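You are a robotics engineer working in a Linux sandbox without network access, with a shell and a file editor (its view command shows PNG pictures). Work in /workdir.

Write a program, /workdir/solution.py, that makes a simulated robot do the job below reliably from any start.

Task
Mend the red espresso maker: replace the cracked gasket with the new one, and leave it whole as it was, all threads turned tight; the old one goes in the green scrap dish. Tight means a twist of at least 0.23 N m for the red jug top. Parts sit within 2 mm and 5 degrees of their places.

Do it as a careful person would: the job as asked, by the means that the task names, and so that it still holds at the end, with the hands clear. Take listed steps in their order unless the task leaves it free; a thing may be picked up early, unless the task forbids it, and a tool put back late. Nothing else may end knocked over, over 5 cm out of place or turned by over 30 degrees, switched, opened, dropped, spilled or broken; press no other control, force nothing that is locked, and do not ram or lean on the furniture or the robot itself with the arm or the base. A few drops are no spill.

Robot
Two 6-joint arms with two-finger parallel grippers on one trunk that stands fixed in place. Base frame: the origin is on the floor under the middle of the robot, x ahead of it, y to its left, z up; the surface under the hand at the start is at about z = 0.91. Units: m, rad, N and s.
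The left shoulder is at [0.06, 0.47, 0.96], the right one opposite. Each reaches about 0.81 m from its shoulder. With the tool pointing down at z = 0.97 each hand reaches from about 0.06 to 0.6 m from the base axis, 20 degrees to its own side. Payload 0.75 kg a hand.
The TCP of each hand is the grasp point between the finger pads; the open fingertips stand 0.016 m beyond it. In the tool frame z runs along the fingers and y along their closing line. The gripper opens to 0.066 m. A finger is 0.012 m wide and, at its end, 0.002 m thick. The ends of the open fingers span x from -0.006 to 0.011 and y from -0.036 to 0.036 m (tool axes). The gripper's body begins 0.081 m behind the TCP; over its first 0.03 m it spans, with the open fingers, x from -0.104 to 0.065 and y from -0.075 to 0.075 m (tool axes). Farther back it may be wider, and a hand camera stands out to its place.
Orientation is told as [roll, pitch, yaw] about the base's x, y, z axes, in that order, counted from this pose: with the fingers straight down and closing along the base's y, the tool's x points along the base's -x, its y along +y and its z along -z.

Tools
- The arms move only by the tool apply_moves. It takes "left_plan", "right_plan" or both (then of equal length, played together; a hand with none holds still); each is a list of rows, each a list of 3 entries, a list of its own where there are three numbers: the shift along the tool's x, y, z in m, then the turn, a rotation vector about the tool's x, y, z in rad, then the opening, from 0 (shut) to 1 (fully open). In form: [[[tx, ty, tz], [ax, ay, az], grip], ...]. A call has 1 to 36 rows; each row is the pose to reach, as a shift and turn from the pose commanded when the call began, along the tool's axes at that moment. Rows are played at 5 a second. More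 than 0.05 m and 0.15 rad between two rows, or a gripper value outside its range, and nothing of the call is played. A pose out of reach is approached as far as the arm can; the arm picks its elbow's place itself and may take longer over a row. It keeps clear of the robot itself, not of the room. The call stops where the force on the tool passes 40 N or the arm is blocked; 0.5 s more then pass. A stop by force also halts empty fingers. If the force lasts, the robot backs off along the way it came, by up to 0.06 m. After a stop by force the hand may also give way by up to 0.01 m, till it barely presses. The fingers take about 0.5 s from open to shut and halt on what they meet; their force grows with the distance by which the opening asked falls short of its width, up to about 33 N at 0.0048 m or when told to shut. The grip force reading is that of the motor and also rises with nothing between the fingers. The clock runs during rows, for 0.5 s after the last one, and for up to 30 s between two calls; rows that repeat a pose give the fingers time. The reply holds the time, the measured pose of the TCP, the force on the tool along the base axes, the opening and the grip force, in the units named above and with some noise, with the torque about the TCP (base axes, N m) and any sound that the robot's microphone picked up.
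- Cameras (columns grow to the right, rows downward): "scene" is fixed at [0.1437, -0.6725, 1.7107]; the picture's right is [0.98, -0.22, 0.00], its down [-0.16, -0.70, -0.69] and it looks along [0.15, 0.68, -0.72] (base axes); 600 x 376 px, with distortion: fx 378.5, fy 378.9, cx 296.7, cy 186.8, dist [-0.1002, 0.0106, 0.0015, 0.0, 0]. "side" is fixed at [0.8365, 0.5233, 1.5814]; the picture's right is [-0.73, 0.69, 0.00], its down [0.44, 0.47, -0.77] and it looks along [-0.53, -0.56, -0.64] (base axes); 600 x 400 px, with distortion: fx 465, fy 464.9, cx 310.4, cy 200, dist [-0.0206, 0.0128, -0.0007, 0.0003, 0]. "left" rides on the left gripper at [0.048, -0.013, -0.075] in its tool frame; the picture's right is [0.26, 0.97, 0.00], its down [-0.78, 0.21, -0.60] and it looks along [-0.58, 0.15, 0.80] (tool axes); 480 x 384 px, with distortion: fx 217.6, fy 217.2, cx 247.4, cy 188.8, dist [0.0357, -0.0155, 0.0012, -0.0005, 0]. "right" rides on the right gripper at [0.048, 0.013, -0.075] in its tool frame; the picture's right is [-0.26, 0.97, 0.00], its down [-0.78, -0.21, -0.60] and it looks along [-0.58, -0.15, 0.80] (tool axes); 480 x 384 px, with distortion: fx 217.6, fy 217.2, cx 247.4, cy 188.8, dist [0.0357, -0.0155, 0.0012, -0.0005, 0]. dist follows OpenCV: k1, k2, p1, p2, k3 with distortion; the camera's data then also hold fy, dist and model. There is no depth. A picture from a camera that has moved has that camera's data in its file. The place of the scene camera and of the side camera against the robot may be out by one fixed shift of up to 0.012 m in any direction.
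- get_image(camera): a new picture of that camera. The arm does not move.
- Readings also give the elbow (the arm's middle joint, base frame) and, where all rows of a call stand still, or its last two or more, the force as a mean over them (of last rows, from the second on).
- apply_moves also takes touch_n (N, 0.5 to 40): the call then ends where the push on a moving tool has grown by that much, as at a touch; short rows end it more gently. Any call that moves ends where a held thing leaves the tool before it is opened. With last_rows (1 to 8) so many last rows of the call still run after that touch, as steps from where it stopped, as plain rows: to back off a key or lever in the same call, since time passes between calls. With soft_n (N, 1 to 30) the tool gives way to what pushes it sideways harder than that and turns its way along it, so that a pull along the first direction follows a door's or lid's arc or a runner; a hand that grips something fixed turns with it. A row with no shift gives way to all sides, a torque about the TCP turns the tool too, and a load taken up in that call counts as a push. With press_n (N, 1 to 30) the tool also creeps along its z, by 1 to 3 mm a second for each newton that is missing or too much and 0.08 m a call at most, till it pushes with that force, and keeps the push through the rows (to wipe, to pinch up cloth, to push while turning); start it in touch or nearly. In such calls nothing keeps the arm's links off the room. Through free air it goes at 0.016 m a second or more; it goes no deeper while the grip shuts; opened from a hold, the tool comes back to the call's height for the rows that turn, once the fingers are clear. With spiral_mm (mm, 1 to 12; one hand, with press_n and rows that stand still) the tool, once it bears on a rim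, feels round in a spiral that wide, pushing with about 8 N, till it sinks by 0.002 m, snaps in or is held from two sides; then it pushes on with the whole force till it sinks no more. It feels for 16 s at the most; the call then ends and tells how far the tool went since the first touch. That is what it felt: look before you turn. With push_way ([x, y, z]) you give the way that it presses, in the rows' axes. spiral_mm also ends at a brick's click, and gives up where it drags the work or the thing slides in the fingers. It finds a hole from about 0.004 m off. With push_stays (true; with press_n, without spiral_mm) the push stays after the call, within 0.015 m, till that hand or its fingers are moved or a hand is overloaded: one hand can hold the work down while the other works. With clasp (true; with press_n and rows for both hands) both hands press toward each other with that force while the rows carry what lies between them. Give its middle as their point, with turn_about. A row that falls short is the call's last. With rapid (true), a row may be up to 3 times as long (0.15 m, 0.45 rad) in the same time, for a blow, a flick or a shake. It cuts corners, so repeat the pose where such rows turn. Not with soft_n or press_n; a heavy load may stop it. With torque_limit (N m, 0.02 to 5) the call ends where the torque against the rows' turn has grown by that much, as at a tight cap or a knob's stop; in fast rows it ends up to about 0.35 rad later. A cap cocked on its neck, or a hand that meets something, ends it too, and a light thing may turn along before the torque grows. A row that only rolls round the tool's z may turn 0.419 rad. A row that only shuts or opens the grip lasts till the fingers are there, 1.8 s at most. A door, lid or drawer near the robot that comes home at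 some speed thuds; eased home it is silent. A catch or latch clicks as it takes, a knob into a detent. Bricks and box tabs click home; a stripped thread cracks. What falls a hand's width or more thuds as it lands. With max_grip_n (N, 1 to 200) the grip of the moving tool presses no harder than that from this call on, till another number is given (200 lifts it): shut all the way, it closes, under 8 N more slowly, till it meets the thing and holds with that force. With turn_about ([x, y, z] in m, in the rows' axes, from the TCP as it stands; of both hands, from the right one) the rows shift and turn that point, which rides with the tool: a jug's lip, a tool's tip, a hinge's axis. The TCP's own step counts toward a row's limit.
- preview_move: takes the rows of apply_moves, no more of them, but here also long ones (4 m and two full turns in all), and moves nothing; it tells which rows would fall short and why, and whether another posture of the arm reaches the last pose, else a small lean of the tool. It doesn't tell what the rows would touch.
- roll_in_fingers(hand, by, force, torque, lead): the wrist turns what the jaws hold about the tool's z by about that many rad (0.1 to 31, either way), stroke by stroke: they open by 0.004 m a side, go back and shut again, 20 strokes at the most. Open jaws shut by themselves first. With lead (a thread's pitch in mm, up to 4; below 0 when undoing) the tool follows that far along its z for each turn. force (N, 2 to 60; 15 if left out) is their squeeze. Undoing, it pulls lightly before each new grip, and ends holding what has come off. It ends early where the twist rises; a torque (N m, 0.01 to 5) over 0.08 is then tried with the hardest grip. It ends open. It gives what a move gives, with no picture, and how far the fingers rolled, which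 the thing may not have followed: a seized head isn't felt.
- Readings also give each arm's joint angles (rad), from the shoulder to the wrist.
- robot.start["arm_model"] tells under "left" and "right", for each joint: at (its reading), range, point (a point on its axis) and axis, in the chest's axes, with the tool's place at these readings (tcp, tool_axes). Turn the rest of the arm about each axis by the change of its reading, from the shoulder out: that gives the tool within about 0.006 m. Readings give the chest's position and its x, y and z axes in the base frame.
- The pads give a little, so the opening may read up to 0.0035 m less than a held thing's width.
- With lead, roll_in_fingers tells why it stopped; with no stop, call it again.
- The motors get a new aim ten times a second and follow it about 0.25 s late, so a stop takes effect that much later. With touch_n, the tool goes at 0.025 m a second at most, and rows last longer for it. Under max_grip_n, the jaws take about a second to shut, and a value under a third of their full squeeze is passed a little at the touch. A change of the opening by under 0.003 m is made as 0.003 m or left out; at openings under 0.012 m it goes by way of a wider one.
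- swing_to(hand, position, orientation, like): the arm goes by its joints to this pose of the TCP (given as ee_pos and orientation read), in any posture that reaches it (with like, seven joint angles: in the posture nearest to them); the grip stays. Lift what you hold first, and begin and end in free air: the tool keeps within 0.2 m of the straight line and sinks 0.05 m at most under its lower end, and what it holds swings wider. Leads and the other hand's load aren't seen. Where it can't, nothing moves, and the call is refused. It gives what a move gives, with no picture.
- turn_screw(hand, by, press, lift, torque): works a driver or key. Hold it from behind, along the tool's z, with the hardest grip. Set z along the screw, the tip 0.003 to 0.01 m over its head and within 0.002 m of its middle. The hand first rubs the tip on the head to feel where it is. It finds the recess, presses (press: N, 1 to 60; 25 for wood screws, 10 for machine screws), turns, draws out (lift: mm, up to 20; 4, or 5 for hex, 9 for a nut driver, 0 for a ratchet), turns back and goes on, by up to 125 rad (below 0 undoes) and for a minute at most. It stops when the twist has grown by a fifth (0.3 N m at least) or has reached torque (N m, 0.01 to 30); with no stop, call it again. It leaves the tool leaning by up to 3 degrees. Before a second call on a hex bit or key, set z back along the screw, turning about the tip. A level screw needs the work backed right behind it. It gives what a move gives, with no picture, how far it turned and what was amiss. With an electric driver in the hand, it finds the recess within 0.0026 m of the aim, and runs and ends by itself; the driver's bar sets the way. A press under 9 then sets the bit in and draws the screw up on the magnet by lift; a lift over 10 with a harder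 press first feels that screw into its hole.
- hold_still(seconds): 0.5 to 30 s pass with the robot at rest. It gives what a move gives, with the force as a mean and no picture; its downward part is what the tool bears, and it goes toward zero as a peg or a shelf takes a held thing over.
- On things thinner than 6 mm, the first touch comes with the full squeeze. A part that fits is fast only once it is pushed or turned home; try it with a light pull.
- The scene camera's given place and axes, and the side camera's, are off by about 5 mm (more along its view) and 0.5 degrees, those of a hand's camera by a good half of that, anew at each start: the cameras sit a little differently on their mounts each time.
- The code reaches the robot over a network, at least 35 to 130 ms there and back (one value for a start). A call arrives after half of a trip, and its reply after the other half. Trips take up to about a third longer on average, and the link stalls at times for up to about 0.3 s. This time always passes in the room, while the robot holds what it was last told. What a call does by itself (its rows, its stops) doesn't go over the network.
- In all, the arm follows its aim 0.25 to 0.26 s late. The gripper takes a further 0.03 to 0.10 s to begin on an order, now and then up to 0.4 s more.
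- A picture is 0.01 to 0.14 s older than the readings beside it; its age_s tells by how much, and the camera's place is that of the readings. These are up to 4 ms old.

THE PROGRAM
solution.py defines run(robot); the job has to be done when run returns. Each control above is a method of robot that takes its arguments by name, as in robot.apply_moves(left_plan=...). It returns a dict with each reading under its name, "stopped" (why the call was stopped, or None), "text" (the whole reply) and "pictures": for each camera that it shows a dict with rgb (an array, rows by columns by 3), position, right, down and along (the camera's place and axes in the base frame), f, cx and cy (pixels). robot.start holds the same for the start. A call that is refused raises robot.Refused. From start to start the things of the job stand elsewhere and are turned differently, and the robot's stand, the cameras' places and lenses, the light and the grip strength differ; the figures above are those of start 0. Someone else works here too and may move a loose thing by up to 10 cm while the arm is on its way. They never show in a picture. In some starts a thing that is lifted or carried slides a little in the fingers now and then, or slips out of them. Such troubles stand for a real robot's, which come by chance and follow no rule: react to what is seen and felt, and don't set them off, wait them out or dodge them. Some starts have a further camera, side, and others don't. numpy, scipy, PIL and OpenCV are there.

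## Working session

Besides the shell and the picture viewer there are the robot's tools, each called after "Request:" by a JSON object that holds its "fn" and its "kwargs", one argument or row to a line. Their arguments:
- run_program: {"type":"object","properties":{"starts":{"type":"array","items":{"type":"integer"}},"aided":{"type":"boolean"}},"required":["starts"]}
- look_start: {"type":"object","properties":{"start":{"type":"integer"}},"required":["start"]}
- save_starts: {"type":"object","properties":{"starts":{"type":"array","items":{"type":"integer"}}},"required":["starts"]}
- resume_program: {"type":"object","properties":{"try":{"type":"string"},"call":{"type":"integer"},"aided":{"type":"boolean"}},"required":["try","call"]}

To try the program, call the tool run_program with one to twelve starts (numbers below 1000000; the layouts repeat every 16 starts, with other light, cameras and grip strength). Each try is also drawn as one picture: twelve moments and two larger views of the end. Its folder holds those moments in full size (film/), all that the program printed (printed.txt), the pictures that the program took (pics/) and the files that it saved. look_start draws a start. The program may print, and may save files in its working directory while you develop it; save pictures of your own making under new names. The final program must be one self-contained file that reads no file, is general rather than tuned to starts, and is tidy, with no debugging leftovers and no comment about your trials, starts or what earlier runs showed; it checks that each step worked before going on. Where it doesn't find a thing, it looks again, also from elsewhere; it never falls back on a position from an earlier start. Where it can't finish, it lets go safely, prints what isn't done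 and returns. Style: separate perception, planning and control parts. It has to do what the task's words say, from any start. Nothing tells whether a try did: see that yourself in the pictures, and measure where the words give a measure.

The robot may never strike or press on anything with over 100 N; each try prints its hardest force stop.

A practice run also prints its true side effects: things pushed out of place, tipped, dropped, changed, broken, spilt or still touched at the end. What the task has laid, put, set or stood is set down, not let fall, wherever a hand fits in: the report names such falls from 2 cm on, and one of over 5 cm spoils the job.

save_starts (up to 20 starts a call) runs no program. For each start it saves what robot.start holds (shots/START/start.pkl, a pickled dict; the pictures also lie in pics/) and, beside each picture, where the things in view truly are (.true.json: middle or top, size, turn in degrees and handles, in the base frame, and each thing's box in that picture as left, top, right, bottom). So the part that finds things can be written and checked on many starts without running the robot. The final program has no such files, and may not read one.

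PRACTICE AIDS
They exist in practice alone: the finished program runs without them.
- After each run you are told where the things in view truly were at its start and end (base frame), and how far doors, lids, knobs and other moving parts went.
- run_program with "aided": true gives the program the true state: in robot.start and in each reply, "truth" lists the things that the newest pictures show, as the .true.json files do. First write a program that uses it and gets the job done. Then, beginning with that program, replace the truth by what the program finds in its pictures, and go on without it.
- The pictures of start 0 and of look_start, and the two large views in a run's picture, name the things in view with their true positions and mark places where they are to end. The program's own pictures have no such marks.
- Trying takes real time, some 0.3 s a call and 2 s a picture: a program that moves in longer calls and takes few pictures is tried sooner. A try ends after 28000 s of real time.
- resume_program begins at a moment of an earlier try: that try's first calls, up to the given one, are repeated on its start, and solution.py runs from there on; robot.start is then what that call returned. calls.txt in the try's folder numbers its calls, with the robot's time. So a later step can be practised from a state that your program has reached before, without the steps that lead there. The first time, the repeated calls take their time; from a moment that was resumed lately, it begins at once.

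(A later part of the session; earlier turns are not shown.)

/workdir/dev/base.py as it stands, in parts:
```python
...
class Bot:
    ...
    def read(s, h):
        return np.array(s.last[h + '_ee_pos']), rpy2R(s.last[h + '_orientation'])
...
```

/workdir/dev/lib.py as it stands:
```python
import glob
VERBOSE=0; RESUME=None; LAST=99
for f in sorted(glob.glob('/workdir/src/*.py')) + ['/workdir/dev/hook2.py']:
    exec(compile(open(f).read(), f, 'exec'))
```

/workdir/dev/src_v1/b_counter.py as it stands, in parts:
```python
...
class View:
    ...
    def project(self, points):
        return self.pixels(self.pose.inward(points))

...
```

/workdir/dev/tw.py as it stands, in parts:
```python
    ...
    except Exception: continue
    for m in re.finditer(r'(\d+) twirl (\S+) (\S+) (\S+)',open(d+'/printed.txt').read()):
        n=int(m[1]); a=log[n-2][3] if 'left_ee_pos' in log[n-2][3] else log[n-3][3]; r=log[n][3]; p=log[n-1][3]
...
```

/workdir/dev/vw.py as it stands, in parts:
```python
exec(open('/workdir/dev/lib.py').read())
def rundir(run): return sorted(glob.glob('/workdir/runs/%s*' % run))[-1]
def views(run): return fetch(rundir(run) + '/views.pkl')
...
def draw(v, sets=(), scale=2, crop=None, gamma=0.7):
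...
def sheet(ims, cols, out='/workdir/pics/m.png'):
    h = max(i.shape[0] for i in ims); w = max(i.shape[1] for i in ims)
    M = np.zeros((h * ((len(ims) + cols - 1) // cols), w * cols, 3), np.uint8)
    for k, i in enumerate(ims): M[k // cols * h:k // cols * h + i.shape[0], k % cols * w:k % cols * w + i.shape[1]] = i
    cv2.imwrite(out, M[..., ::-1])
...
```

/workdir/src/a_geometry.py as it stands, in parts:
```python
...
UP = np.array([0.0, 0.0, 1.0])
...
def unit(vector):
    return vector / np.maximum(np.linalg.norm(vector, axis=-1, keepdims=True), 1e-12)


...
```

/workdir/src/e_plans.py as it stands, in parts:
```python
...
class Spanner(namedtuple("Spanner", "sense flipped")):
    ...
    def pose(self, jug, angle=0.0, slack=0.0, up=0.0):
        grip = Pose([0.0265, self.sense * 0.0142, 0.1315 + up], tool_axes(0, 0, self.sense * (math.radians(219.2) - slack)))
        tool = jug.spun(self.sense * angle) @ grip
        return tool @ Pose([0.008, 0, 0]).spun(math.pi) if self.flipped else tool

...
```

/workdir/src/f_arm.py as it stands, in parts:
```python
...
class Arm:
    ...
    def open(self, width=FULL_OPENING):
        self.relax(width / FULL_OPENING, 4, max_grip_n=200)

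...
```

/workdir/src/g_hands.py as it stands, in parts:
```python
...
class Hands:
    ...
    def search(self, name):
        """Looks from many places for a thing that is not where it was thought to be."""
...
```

```bash
cd /workdir; cat src/c_things.py
```

```text
# ----------------------------------------------------------------------------
# Perception: the things of the job
# ----------------------------------------------------------------------------

# The espresso maker's measures. The jug's frame lies where the boiler's foot is while the two are screwed together,
# with x toward the handle.
RED_PROFILE = [(0.0293 + 0.0077 * share, 0.0705 + 0.0605 * share) for share in np.linspace(0, 1, 13)] + [
    (0.0260, 0.1358), (0.0150, 0.1398)]
LID_HEIGHT, LID_RADIUS = 0.131, 0.037
KNOB_HEIGHT, KNOB_RADIUS = 0.1525, 0.008
HANDLE_LINE = np.array([[0.044, 0, 0.122], [0.050, 0, 0.122], [0.056, 0, 0.120], [0.061, 0, 0.115],
                        [0.063, 0, 0.108], [0.063, 0, 0.100], [0.063, 0, 0.092], [0.063, 0, 0.084]])
SPOUT_LINE = np.array([[-0.039, 0, 0.128], [-0.042, 0, 0.128], [-0.044, 0, 0.129], [-0.039, 0, 0.123]])


def purity(view, channel, least_light=0.0):
    """By how much one of red, green and blue outweighs the two others."""
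    colour = view.colour
    return (colour[..., channel] - np.delete(colour, channel, 2).max(2)) / (colour.sum(2).clip(least_light) + 0.25)


def redness(view):
    return purity(view, 0)


def pixels_of(mask):
    return np.argwhere(mask)[:, ::-1].astype(float)


def in_work_area(place):
    return 0.2 < place[0] < 0.72 and -0.5 < place[1] < 0.62


def silhouette(view, pose, profile):
    """Outline of a convex turned shape: its points in the shape's frame, their pixels and outward normals."""
    points = np.vstack([circle(radius, height, 96) for radius, height in profile])
    local = view.pose.inward(pose.outward(points))
    if local[:, 2].min() < 0.01:
        return points[:0], np.zeros((0, 2)), np.zeros((0, 2))
    flat = (local[:, :2] / local[:, 2:] * 200).astype(np.float32)
    corners = points[cv2.convexHull(flat, returnPoints=False).ravel()]
    corners = np.vstack([corners, corners[:1]])
    way = np.r_[0, np.cumsum(np.linalg.norm(np.diff(view.project(pose.outward(corners)), axis=0), axis=1))]
    marks = np.linspace(0, way[-1], 110, endpoint=False)
    points = np.stack([np.interp(marks, way, corners[:, k]) for k in range(3)], 1)
    pixels = view.project(pose.outward(points))
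    along = unit(np.roll(pixels, -1, 0) - np.roll(pixels, 1, 0))
    normals = np.c_[along[:, 1], -along[:, 0]]
    return points, pixels, normals * np.sign(((pixels - pixels.mean(0)) * normals).sum())


def fit_edges(view, guess, spread, find_edges, reaches, free_size=False, pivot=None):
    """Fits a thing's pose to edges. find_edges(view, pose, size, reach) gives model points, the pixels where their
    edges were found, the edges' normals and how many were sought. Gives pose, size and the share that fits."""
    spread = np.r_[np.maximum(spread, 1e-6), 0.03 if free_size else 1e-6]
    step, share = np.zeros(7), 0.0

    def moved(step):
        return guess.swung(guess.p if pivot is None else pivot, step[3:6]).shifted(step[:3])

    for reach in reaches:
        points, pixels, normals, sought = find_edges(view, moved(step), 1 + step[6], reach)
        if len(points) < 12:
            return guess, 1.0, 0.0

        def misfit(scaled):
            shown = view.project(moved(scaled * spread).outward(points * (1 + scaled[6] * spread[6])))
            return np.r_[((shown - pixels) * normals).sum(1) / 0.6, scaled]

        def loss(squares):
            width = np.r_[np.full(len(points), max(1.0, reach / 3) ** 2), np.full(7, 1e6)]
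            damping = 1 / (1 + squares / width)
            return np.array([-width * np.log(damping), damping, -damping ** 2 / width])

        fit = least_squares(misfit, step / spread, loss=loss, max_nfev=20)
        step, share = fit.x * spread, (np.abs(fit.fun[:-7]) < 2.0).sum() / sought
    return moved(step), 1 + step[6], float(share)


def jug_edges(view, pose, size, reach):
    points, pixels, normals = silhouette(view, pose, np.array(RED_PROFILE) * size)
    if not len(points):
        return points, pixels, normals, 0
    image = purity(view, 0, 1.3)
    if reach > 5:
        image = 2 * np.clip(image - 0.02, 0, 0.1)
    hidden = (view.sample(finger_mask(view), pose.outward(points)) > 0) | (points[:, 2] < 0.076)
    offset, fall, inner, outer = strongest_fall(image, pixels, normals, reach, 1.5)
    pixels = pixels + offset[:, None] * normals
    sought = view.inside(pixels, 3) & ~hidden
    good = sought & (fall > 0.05) & (outer < 0.6 * inner)
    return points[good] / size, pixels[good], 0.6 * normals[good], max(int(sought.sum()), 40)


def spot_jug(view, lift=0.0):
    """Rough place of the upright jug from the red patch in one picture, or None."""
    mask = cv2.morphologyEx((redness(view) > 0.17).astype(np.uint8), cv2.MORPH_CLOSE, disc(2))
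    for blob in blobs(mask, 40)[:3]:
        middle = pixels_of(blob).mean(0)
        if view.rays(middle)[2] * (COUNTER + 0.108 + lift - view.pose.p[2]) <= 0:
            continue
        place = view.at_height(middle, 0.108 + lift)
        if in_work_area(place):
            pose = upright(place[0], place[1], lift)
            outline = silhouette(view, pose, RED_PROFILE)[1]
            if len(outline) and 0.25 < blob.sum() / cv2.contourArea(outline.astype(np.float32)) < 1.8:
                return pose
    return None


def handle_yaw(view, pose):
    """The turn of the jug about its own axis that best puts its handle on a dark band and its spout on red."""
    angles = np.radians(np.arange(0, 360, 2.0))
    score = 0.15 * (np.cos(angles) > 0.99)
    across = np.array([[0, -0.003, 0], [0, 0, 0], [0, 0.003, 0]])
    handle = (HANDLE_LINE[:, None] + across).reshape(-1, 3)
    body = np.zeros(view.light.shape, np.uint8)
    cv2.fillConvexPoly(body, silhouette(view, pose, RED_PROFILE)[1].round().astype(np.int32), 1)
    red = np.clip(redness(view) / 0.2, 0, 1)
    dark = np.clip((0.65 - view.colour.max(2)) / 0.3, 0, 1) * (1 - red)
    distance = norm(pose.outward([0, 0, 0.11]) - view.pose.p)
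    broad = cv2.morphologyEx(dark, cv2.MORPH_OPEN, disc(math.ceil(0.011 * view.focal[0] / distance)))
    signs = ((handle, dark - 0.5 - 0.5 * broad, False), (SPOUT_LINE, 0.6 * (red - 0.5), True))
    fingers = finger_mask(view)
    for k, angle in enumerate(angles):
        for line, image, like_body in signs:
            points = pose.spun(angle).outward(line)
            behind = np.linalg.norm(points - view.pose.p, axis=1) > distance
            hidden = (view.sample(fingers, points) > 0) | (view.sample(body, points) > 0) & (behind | like_body)
            score[k] += (view.sample(image, points) * (view.shows(points) & ~hidden)).mean()
    score = np.convolve(np.r_[score[-2:], score, score[:2]], np.ones(5) / 5, "valid")
    return pose.spun(angles[score.argmax()])


def find_jug(view, guess):
    """The upright jug at about the height of the guess: near it, or else wherever the view shows it. None if it isn't seen."""
    for rough in filter(None, (guess, spot_jug(view, guess.height if guess else 0.0))):
        jug, _, share = fit_edges(view, Pose(rough.p, (guess or rough).R), [0.01, 0.01, 0.002, 0, 0, 0], jug_edges,
                                  (25, 15, 8, 4, 3))
        if share > 0.6:
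            return handle_yaw(view, jug)
    return None


def finger_mask(view):
    """Where a hand's own fingers may stand in its picture."""
    mask = np.zeros(view.light.shape, np.uint8)
    if view.camera in HANDS:
        corners = np.array([[0.0105, 0.0, 0.018], [-0.0015, -0.0005, 0.017], [-0.0285, 0.007, -0.060],
                            [0.0175, 0.0165, -0.018], [0.0245, 0.001, -0.035], [0.0245, 0.030, -0.035],
                            [0.0245, 0.003, -0.060], [0.0245, 0.030, -0.060]])
        for side in (-1, 1):
            local = view.mount.inward((corners + [0, view.opening / 2, 0]) * [1, side, 1])
            flat = local[:, :2] / np.maximum(local[:, 2:], 0.005) * view.focal + view.centre
            cv2.fillConvexPoly(mask, cv2.convexHull(flat.round().astype(np.int32)), 1)
        mask = cv2.dilate(mask, disc(2))
    return mask


# The filter plate and the funnel's floor have rings of holes. The plate's frame lies in its perforated floor.
HOLES = np.vstack([circle(ring, 0.0, 6 * ring) for ring in range(1, 6)])
PLATE_SPACING, FUNNEL_SPACING = 0.00383, 0.00362
FUNNEL_FLOOR, LIP_HEIGHT, LIP_RADIUS = 0.036, 0.061, 0.021


def plane_view(view, image, pose, half, step):
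    """The image as it would look on the xy plane of a pose; rows run along its y."""
    x, y = np.meshgrid(*[np.arange(-round(half / step), round(half / step) + 1) * step] * 2)
    points = pose.outward(np.stack([x, y, np.zeros_like(x)], -1))
    pixels = view.project(points).astype(np.float32)
    flat = cv2.remap(image, pixels[..., 0], pixels[..., 1], cv2.INTER_CUBIC, borderMode=cv2.BORDER_REPLICATE)
    return flat, view.shows(points) & (cv2.remap(finger_mask(view), pixels[..., 0], pixels[..., 1], 0) == 0)


def hole_pattern(view, pose, half, step):
    grey, valid = plane_view(view, np.log(view.rgb.mean(2).astype(np.float32) + 0.1 * view.level), pose, half, step)
    dark = cv2.GaussianBlur(grey, (0, 0), 0.0013 / step) - cv2.GaussianBlur(grey, (0, 0), 0.0004 / step)
    return np.clip(dark, -0.05, 0.12) * valid, valid


def spot_holes(view, guess, reach, spacing, sizes):
    """The rough pose of the rings of holes, in about the plane of the guess, and how well they match there."""
    step = 0.0005
    pattern = hole_pattern(view, guess, reach + 0.022, step)[0]
    energy = np.sqrt(cv2.blur(pattern ** 2, (70, 70))[44:-44, 44:-44].clip(0) + 0.01 ** 2) * 70
    best = (guess, 0.0)
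    for size in sizes:
        for yaw in np.radians(np.arange(0, 60, 4.0)):
            stencil = np.zeros((89, 89), np.float32)
            for hole in HOLES @ turn(UP * yaw).T * spacing * size / step + 44:
                cv2.circle(stencil, (int(hole[0] * 16), int(hole[1] * 16)), 14, 1.0, -1, cv2.LINE_8, 4)
            stencil = cv2.GaussianBlur(stencil, (0, 0), 1.0) - cv2.GaussianBlur(stencil, (0, 0), 2.6)
            _, score, _, corner = cv2.minMaxLoc(cv2.matchTemplate(pattern, stencil / norm(stencil), cv2.TM_CCORR) / energy)
            if score > best[1]:
                place = guess.outward(np.r_[(np.array(corner) + 44 - len(pattern) // 2) * step, 0])
                best = (Pose(view.pose.p + (place - view.pose.p) / size, guess.R @ turn(UP * yaw)), score)
    return best


def hole_edges(view, pose, holes, least):
    """Where the holes are seen, each given twice: for its column and for its row."""
    step = 0.00025
    pattern, valid = hole_pattern(view, pose, 0.024, step)
    places = holes[:, :2]
    window = np.stack(np.mgrid[-6:7, -6:7], -1).reshape(-1, 2) * step
    window = window[np.linalg.norm(window, axis=1) < 0.0016]
    sought = map_coordinates(valid.astype(np.uint8), places.T[::-1] / step + len(pattern) // 2, order=0) > 0
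    for _ in range(3):
        around = (places[:, None] + window) / step + len(pattern) // 2
        weight = np.maximum(map_coordinates(pattern, [around[..., 1], around[..., 0]], order=1), 0) ** 2
        places = places + weight @ window / (weight.sum(1, keepdims=True) + 1e-9)
    good = sought & (weight.max(1) > 0.015 ** 2)
    pixels = view.project(pose.outward(np.c_[places, np.zeros(len(places))][good]))
    return (np.repeat(holes[good], 2, 0), np.repeat(pixels, 2, 0), np.tile(2 * np.eye(2), (good.sum(), 1)),
            2 * max(int(sought.sum()), least))


def find_plate(view, guess, reach):
    """The filter plate's full pose, or None."""
    def edges(view, pose, size, reach):
        return hole_edges(view, pose, HOLES * PLATE_SPACING, 45)

    pose, score = spot_holes(view, guess, reach, PLATE_SPACING, (0.96, 1.0, 1.04))
    if score < 0.35:
        return None
    pose, _, share = fit_edges(view, pose, np.repeat([0.005, 0.15], 3), edges, (3, 3, 3))
    return pose if share > 0.6 else None


def find_funnel(view, boiler, reach):
    """The open boiler's pose, by the holes that are seen through its funnel's mouth; or None."""
    def edges(view, pose, size, reach):
        holes, eye = HOLES * FUNNEL_SPACING, pose.inward(view.pose.p)
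        crossings = holes + (eye - holes) * (LIP_HEIGHT - FUNNEL_FLOOR) / eye[2]
        return hole_edges(view, pose, holes[np.linalg.norm(crossings[:, :2], axis=1) < LIP_RADIUS - 0.0015], 25)

    pose, score = spot_holes(view, boiler.shifted(UP * FUNNEL_FLOOR), reach, FUNNEL_SPACING, (1.0,))
    if score < 0.2:
        return None
    pose, _, share = fit_edges(view, pose, [0.003, 0.003, 0, 0, 0, 0.1], edges, (3, 3))
    return upright(pose.p[0], pose.p[1], 0, boiler.yaw) if share > 0.6 else None


# A gasket's frame lies in its upper face. Its rims, as the camera sees them: radius, height, and whether the wall at
# that rim faces the camera.
RING_OUTER, RING_INNER, RING_THICKNESS = 0.0285, 0.0230, 0.0035
RING_RIMS = ((RING_OUTER, 0.0, False), (RING_OUTER, -RING_THICKNESS, True), (RING_INNER, 0.0, False), (0.0237, 0.0, True))
ASKEW, RING_FIT = 0.06, 0.55


def brownness(view):
    return 2 * (view.colour[..., 0] - view.colour[..., 2])


def whiteness(view):
    return view.colour.min(2)


def spot_ring(view, image, guess, reach):
    """A gasket's rough pose in the plane of the guess: a ring that stands out in the image nearly all round."""
    step, half = 0.001, 36
    flat, valid = plane_view(view, image, guess, reach + half * step, step)
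    flat, valid = cv2.GaussianBlur(flat, (0, 0), 0.8), valid.astype(np.float32)
    size = len(flat) - 2 * half

    def at(source, radius, angle):
        x, y = (half + round(radius / step * along) for along in heading(angle)[:2])
        return source[y:y + size, x:x + size]

    total, count = np.zeros((size, size), np.float32), np.zeros((size, size), np.float32)
    for angle in np.linspace(0, 2 * math.pi, 48, endpoint=False):
        inner, middle, outer = (at(flat, radius, angle) for radius in (0.019, 0.0257, 0.0325))
        shown = at(valid, 0.019, angle) * at(valid, 0.0325, angle)
        total += shown * np.clip((middle - np.maximum(inner, outer)) / 0.15, -1, 1)
        count += shown
    _, score, _, corner = cv2.minMaxLoc(cv2.GaussianBlur(total / np.maximum(count, 30), (0, 0), 0.8))
    place = guess.outward(np.r_[(np.array(corner) - size // 2) * step, 0])
    return Pose(place, guess.R) if score > 0.3 else None


def rim_edges(view, image, pose, rim, reach):
    radius, height, facing = rim
    points = circle(radius, height, 90)
    walls = unit(points * [1, 1, 0]) * (1 if radius == RING_OUTER else -1)
    chosen = ((walls * unit(pose.inward(view.pose.p) - points)).sum(1) > 0) == facing
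    points, walls = points[chosen], walls[chosen]
    pixels = view.project(pose.outward(points))
    along = unit(view.project(pose.outward(points + 1e-4 * np.cross(UP, walls))) - pixels)
    normals = np.c_[along[:, 1], -along[:, 0]]
    normals *= np.sign(((view.project(pose.outward(points + 1e-4 * walls)) - pixels) * normals).sum(1))[:, None]
    offset, fall = strongest_fall(image, pixels, normals, reach, 1.25)[:2]
    pixels = pixels + offset[:, None] * normals
    sought = view.inside(pixels, 3) & (view.sample(finger_mask(view), pose.outward(points)) == 0)
    good = sought & (fall > 0.06)
    return points[good], pixels[good], normals[good], int(sought.sum())


def fit_ring(view, shade, guess, spread, reaches, pivot=None):
    """A gasket's pose close to the guess, and the share of its rims that fit. shade gives the image in which it stands out."""
    images = [shade(view)] * 3 + [view.light / view.level]

    def edges(view, pose, size, reach):
        points, pixels, normals, sought = zip(*(rim_edges(view, image, pose, rim, reach) for image, rim in zip(images, RING_RIMS)))
        return np.vstack(points), np.vstack(pixels), np.vstack(normals), max(sum(sought), 80)

    pose, _, share = fit_edges(view, guess, spread, edges, reaches, pivot=pivot)
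    return pose, share


def find_ring(view, shade, guess, reach):
    """A gasket's pose within reach of the guess, or None. It counts as level unless it is clearly askew."""
    rough = spot_ring(view, shade(view), guess, reach)
    if rough is None:
        return None
    first = max(2.5, 0.003 * view.focal[0] / norm(rough.p - view.pose.p))
    askew, askew_share = fit_ring(view, shade, rough, [0.005, 0.005, 0.005, 0.15, 0.15, 0], (first, first, 2.5, 2))
    level, level_share = max((fit_ring(view, shade, levelled(start), [0.005, 0.005, 0.003, 0, 0, 0], (2.5, 2.5, 2))
                              for start in (rough, askew)), key=lambda fit: fit[1])
    if askew.tilt > ASKEW and askew_share > max(RING_FIT, level_share + 0.06):
        return askew
    return level if level_share > RING_FIT else None


def greenness(view):
    return purity(view, 1) / 0.03 - 0.7


def blueness(view):
    """High for a true blue, and not for teal."""
    red, green, blue = np.moveaxis(view.colour, 2, 0)
    return np.minimum(blue - green, 2 * blue - 3 * green + red) / (view.colour.sum(2) + 0.25) / 0.04 - 1


# Coloured blocks: colour, length, width, height.
BLOCKS = {"dish": (greenness, 0.110, 0.100, 0.018), "box": (blueness, 0.085, 0.038, 0.020)}


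def find_block(views, name):
    """The pose of the green dish or the blue box, anywhere on the counter; None if it isn't seen."""
    shade, length, width, height = BLOCKS[name]
    step, plane = 0.003, upright(0.45, 0.05, 0.7 * height)
    votes = 0.0
    for view in views:
        share = np.clip(shade(view), 0, 1)
        votes = votes + np.stack([np.multiply(*plane_view(view, image.astype(np.float32), plane, 0.6, step))
                                  for image in (share, view.bare_counter() * (1 - share))])
    x, y = np.meshgrid(*[np.arange(-32, 33) * step] * 2)
    coloured, bare = votes / np.maximum(votes.sum(0), 1)
    best = (0.4, None)
    for yaw in np.radians(np.arange(0, 180, 6)):
        along, across = x * math.cos(yaw) + y * math.sin(yaw), y * math.cos(yaw) - x * math.sin(yaw)
        beyond = np.maximum(np.abs(along) - length / 2, np.abs(across) - width / 2)
        inner, rim = ((part / part.sum()).astype(np.float32) for part in (beyond < 0, (beyond > 0.002) & (beyond < 0.015)))
        score = cv2.filter2D(coloured, -1, inner - rim) - 0.5 * cv2.filter2D(bare, -1, inner)
        score[:, round((0.6 + 0.72 - plane.p[0]) / step):] = 0
        _, value, _, corner = cv2.minMaxLoc(score)
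        if value > best[0]:
            best = (value, upright(*(plane.p[:2] + np.array(corner) * step - 0.6), 0, yaw))
    return best[1]


# The boiler's frame lies in its foot, with x where the handle points when the jug is tight. The valve is on its y.
VALVE = np.array([0.0, 0.035, 0.025])


def valve_yaw(view, boiler):
    """The boiler turned so that its brass valve is where the view shows it, or None."""
    colour = view.colour
    brass = (colour[..., :2].min(2) - colour[..., 2]) / (colour.sum(2) + 0.25) * (finger_mask(view) == 0)
    angles = np.radians(np.arange(0, 360, 0.5))
    patch = VALVE + np.array([[x, y, z] for x in (-0.002, 0, 0.002) for y in (-0.001, 0.001) for z in (-0.002, 0, 0.002)])
    points = boiler.outward(np.array([patch @ turn(UP * angle).T for angle in angles]))
    facing = np.cos(angles + boiler.yaw + math.pi / 2 - bearing(view.pose.p - boiler.p)) > 0.3
    score = (view.sample(brass, points) * view.shows(points)).mean(1) * facing
    if score.max() < 0.03:
        return None
    offsets = wrapped(angles - angles[score.argmax()])
    weight = np.maximum(score - 0.5 * score.max(), 0) * (np.abs(offsets) < 0.25)
    return boiler.spun(angles[score.argmax()] + weight @ offsets / weight.sum())


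def shows_old_gasket(view, boiler):
    """Whether a view from the side shows the brown band on the boiler's neck."""
    toward = bearing(view.pose.p - boiler.p)
    wall = np.array([[boiler.p + RING_OUTER * heading(toward + angle) + UP * height
                      for angle in np.linspace(-0.9, 0.9, 19)] for height in np.arange(0.052, 0.0701, 0.001)])
    brown = 1.5 * brownness(view) / (view.colour.sum(2) + 0.25)
    profile = np.median(view.sample(brown * (redness(view) < 0.2), wall), 1)
    say("band", profile.round(2))
    return profile[4:-4].max() - max(profile[:4].mean(), profile[-4:].mean()) > 0.12
```

```bash
cd /workdir; cat > dev/sv2.py <<'E'
import sys
src=open('/workdir/dev/vw.py').read().split("if __name__")[0]; exec(src)
ims=[]
for run,ns in (('049_start1',(178,329)),('049_start4',(263,518)),('049_start11',(190,362))):
    vs=views(run)
    for n in ns:
        v=[v for v in vs if v.n==n][0]
        im=draw(v,scale=1.6)[:,:]
        ims.append(im[100:560,80:740])
    del vs
sheet(ims,2)
E
python3 dev/sv2.py
```

```text
Traceback (most recent call last):
  File "/workdir/dev/sv2.py", line 7, in <module>
    v=[v for v in vs if v.n==n][0]
      ~~~~~~~~~~~~~~~~~~~~~~~~~^^^
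IndexError: list index out of range
```

View /workdir/pics/m.png

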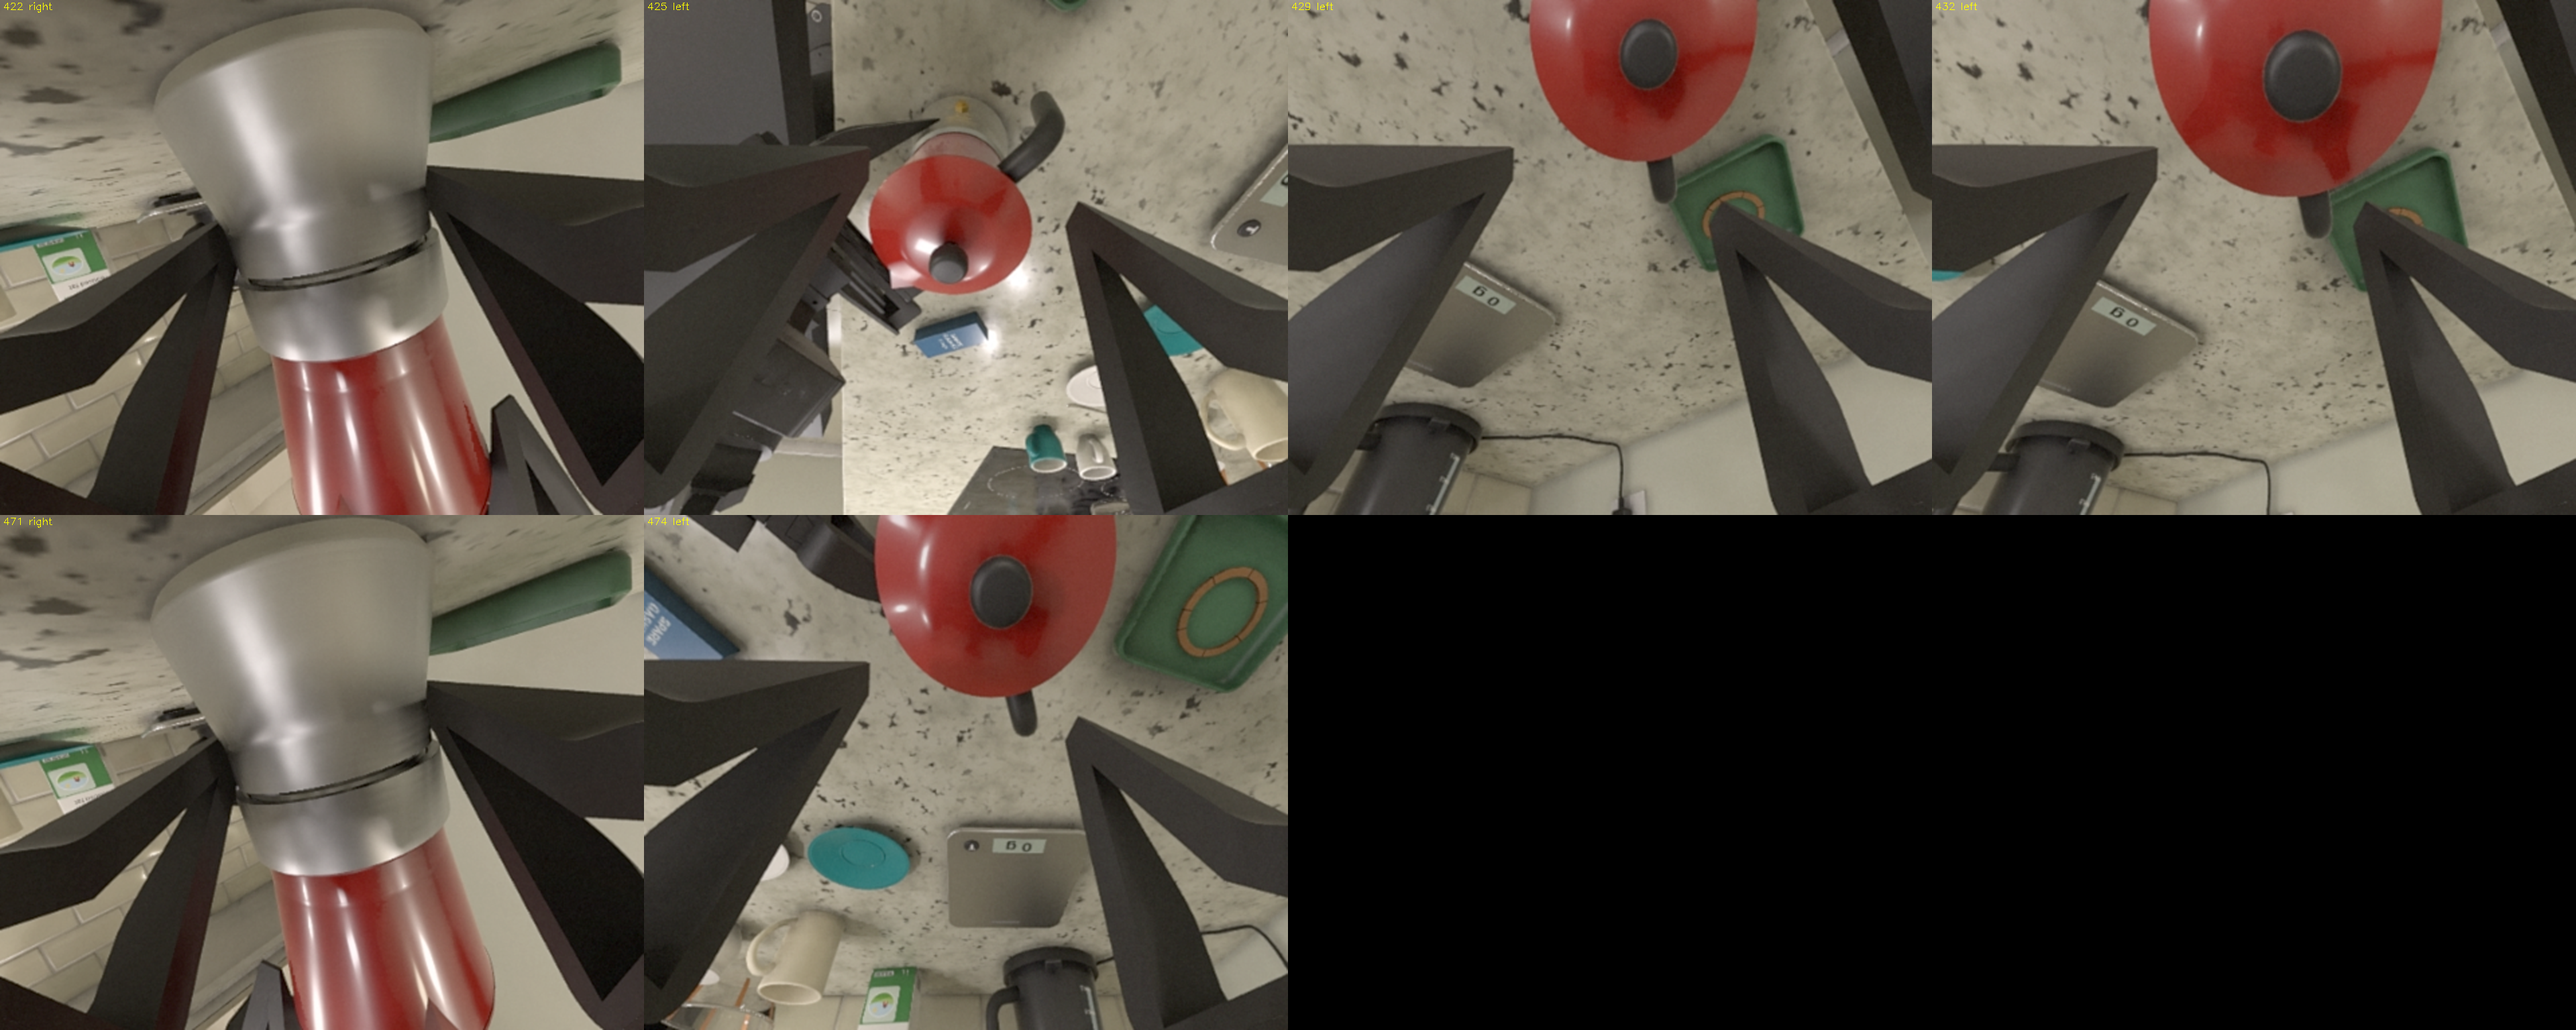

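```bash
cd /workdir; cat > dev/sv2.py <<'E'
import sys
src=open('/workdir/dev/vw.py').read().split("if __name__")[0]; exec(src)
def rundir(run): return sorted(glob.glob('/workdir/runs/%s*' % run),key=len)[0]
ims=[]
for run,ns in (('049_start1',(178,329)),('049_start4',(263,518)),('049_start11',(190,362))):
    vs=views(run)
    for n in ns:
        v=[v for v in vs if v.n==n][0]
        im=draw(v,scale=3)
        ims.append(im[380:880,380:1100])
    del vs
sheet(ims,2)
E
sed -i "s/def rundir(run): return sorted(glob.glob('\/workdir\/runs\/%s\*' % run))\[-1\]/def rundir(run): return sorted(glob.glob('\/workdir\/runs\/%s*' % run), key=len)[0]/" dev/vw.py
python3 dev/sv2.py && echo ok
```

```text
ok
```

View /workdir/pics/m.png

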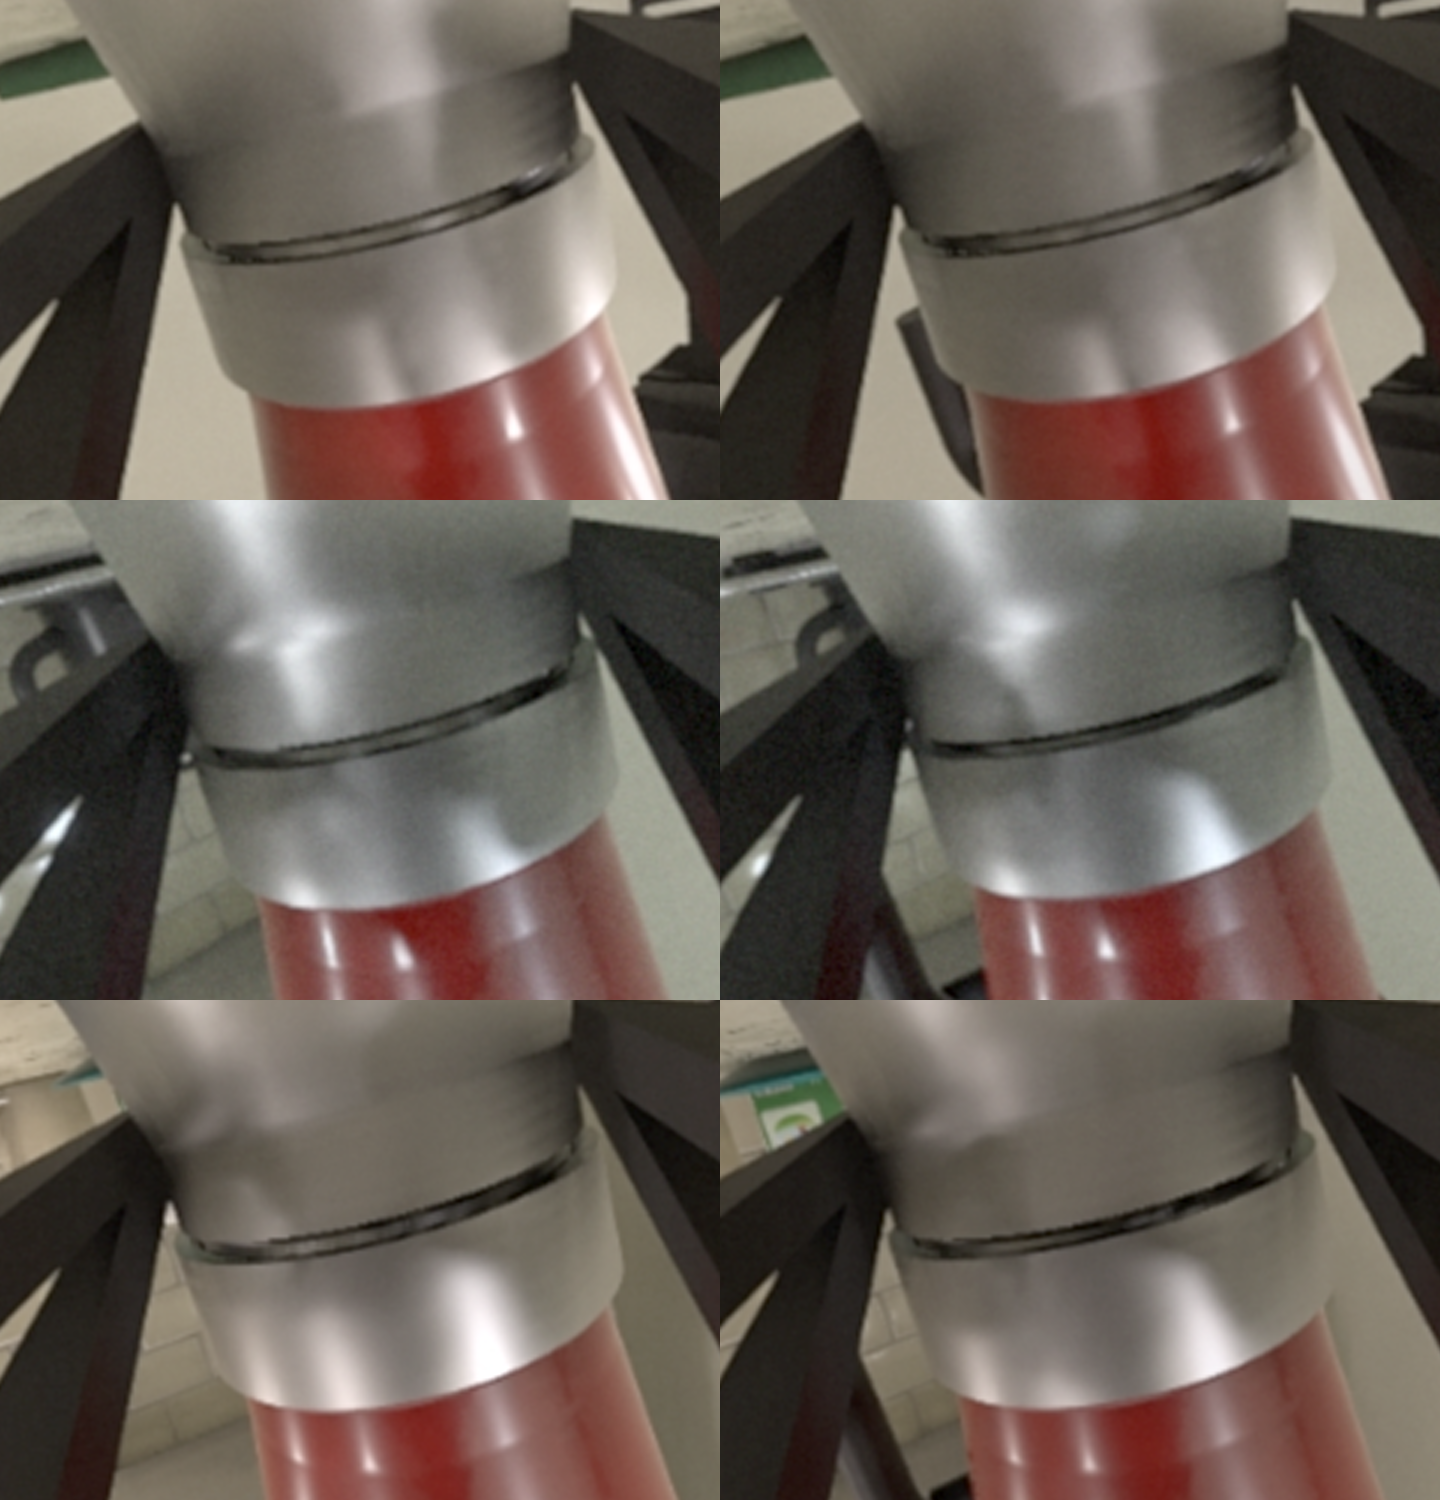

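```bash
cd /workdir; cat > dev/sv3.py <<'E'
import sys,re
src=open('/workdir/dev/vw.py').read().split("if __name__")[0]; exec(src)
ims=[]
for run in ('048_start1','048_start2','048_start3','048_start4','048_start6','049_start3'):
    n=int(re.search(r'(\d+) band',open(rundir(run)+'/printed.txt').read())[1])
    v=[v for v in views(run) if v.n==n][0]
    b=[t for t in v.truth if 'boiler' in t['name']][0]['centre']; c=np.array([b[0],b[1],0.91+0.062])
    # rectified side view
    d=unit((c-v.pose.p)*[1,1,0]); a=np.cross(UP,d); st=0.00011
    x,y=np.meshgrid(np.arange(-340,340)*st,np.arange(160,-190,-1)*st)
    px=v.project(c+x[...,None]*a+y[...,None]*UP).astype(np.float32)
    im=cv2.remap((255*(v.rgb/255.)**0.7).astype(np.uint8),px[...,0],px[...,1],cv2.INTER_CUBIC)
    cv2.putText(im,run,(4,14),0,0.5,(255,255,0),1); ims.append(im)
sheet(ims,2)
E
python3 dev/sv3.py && echo ok
```

```text
ok
```

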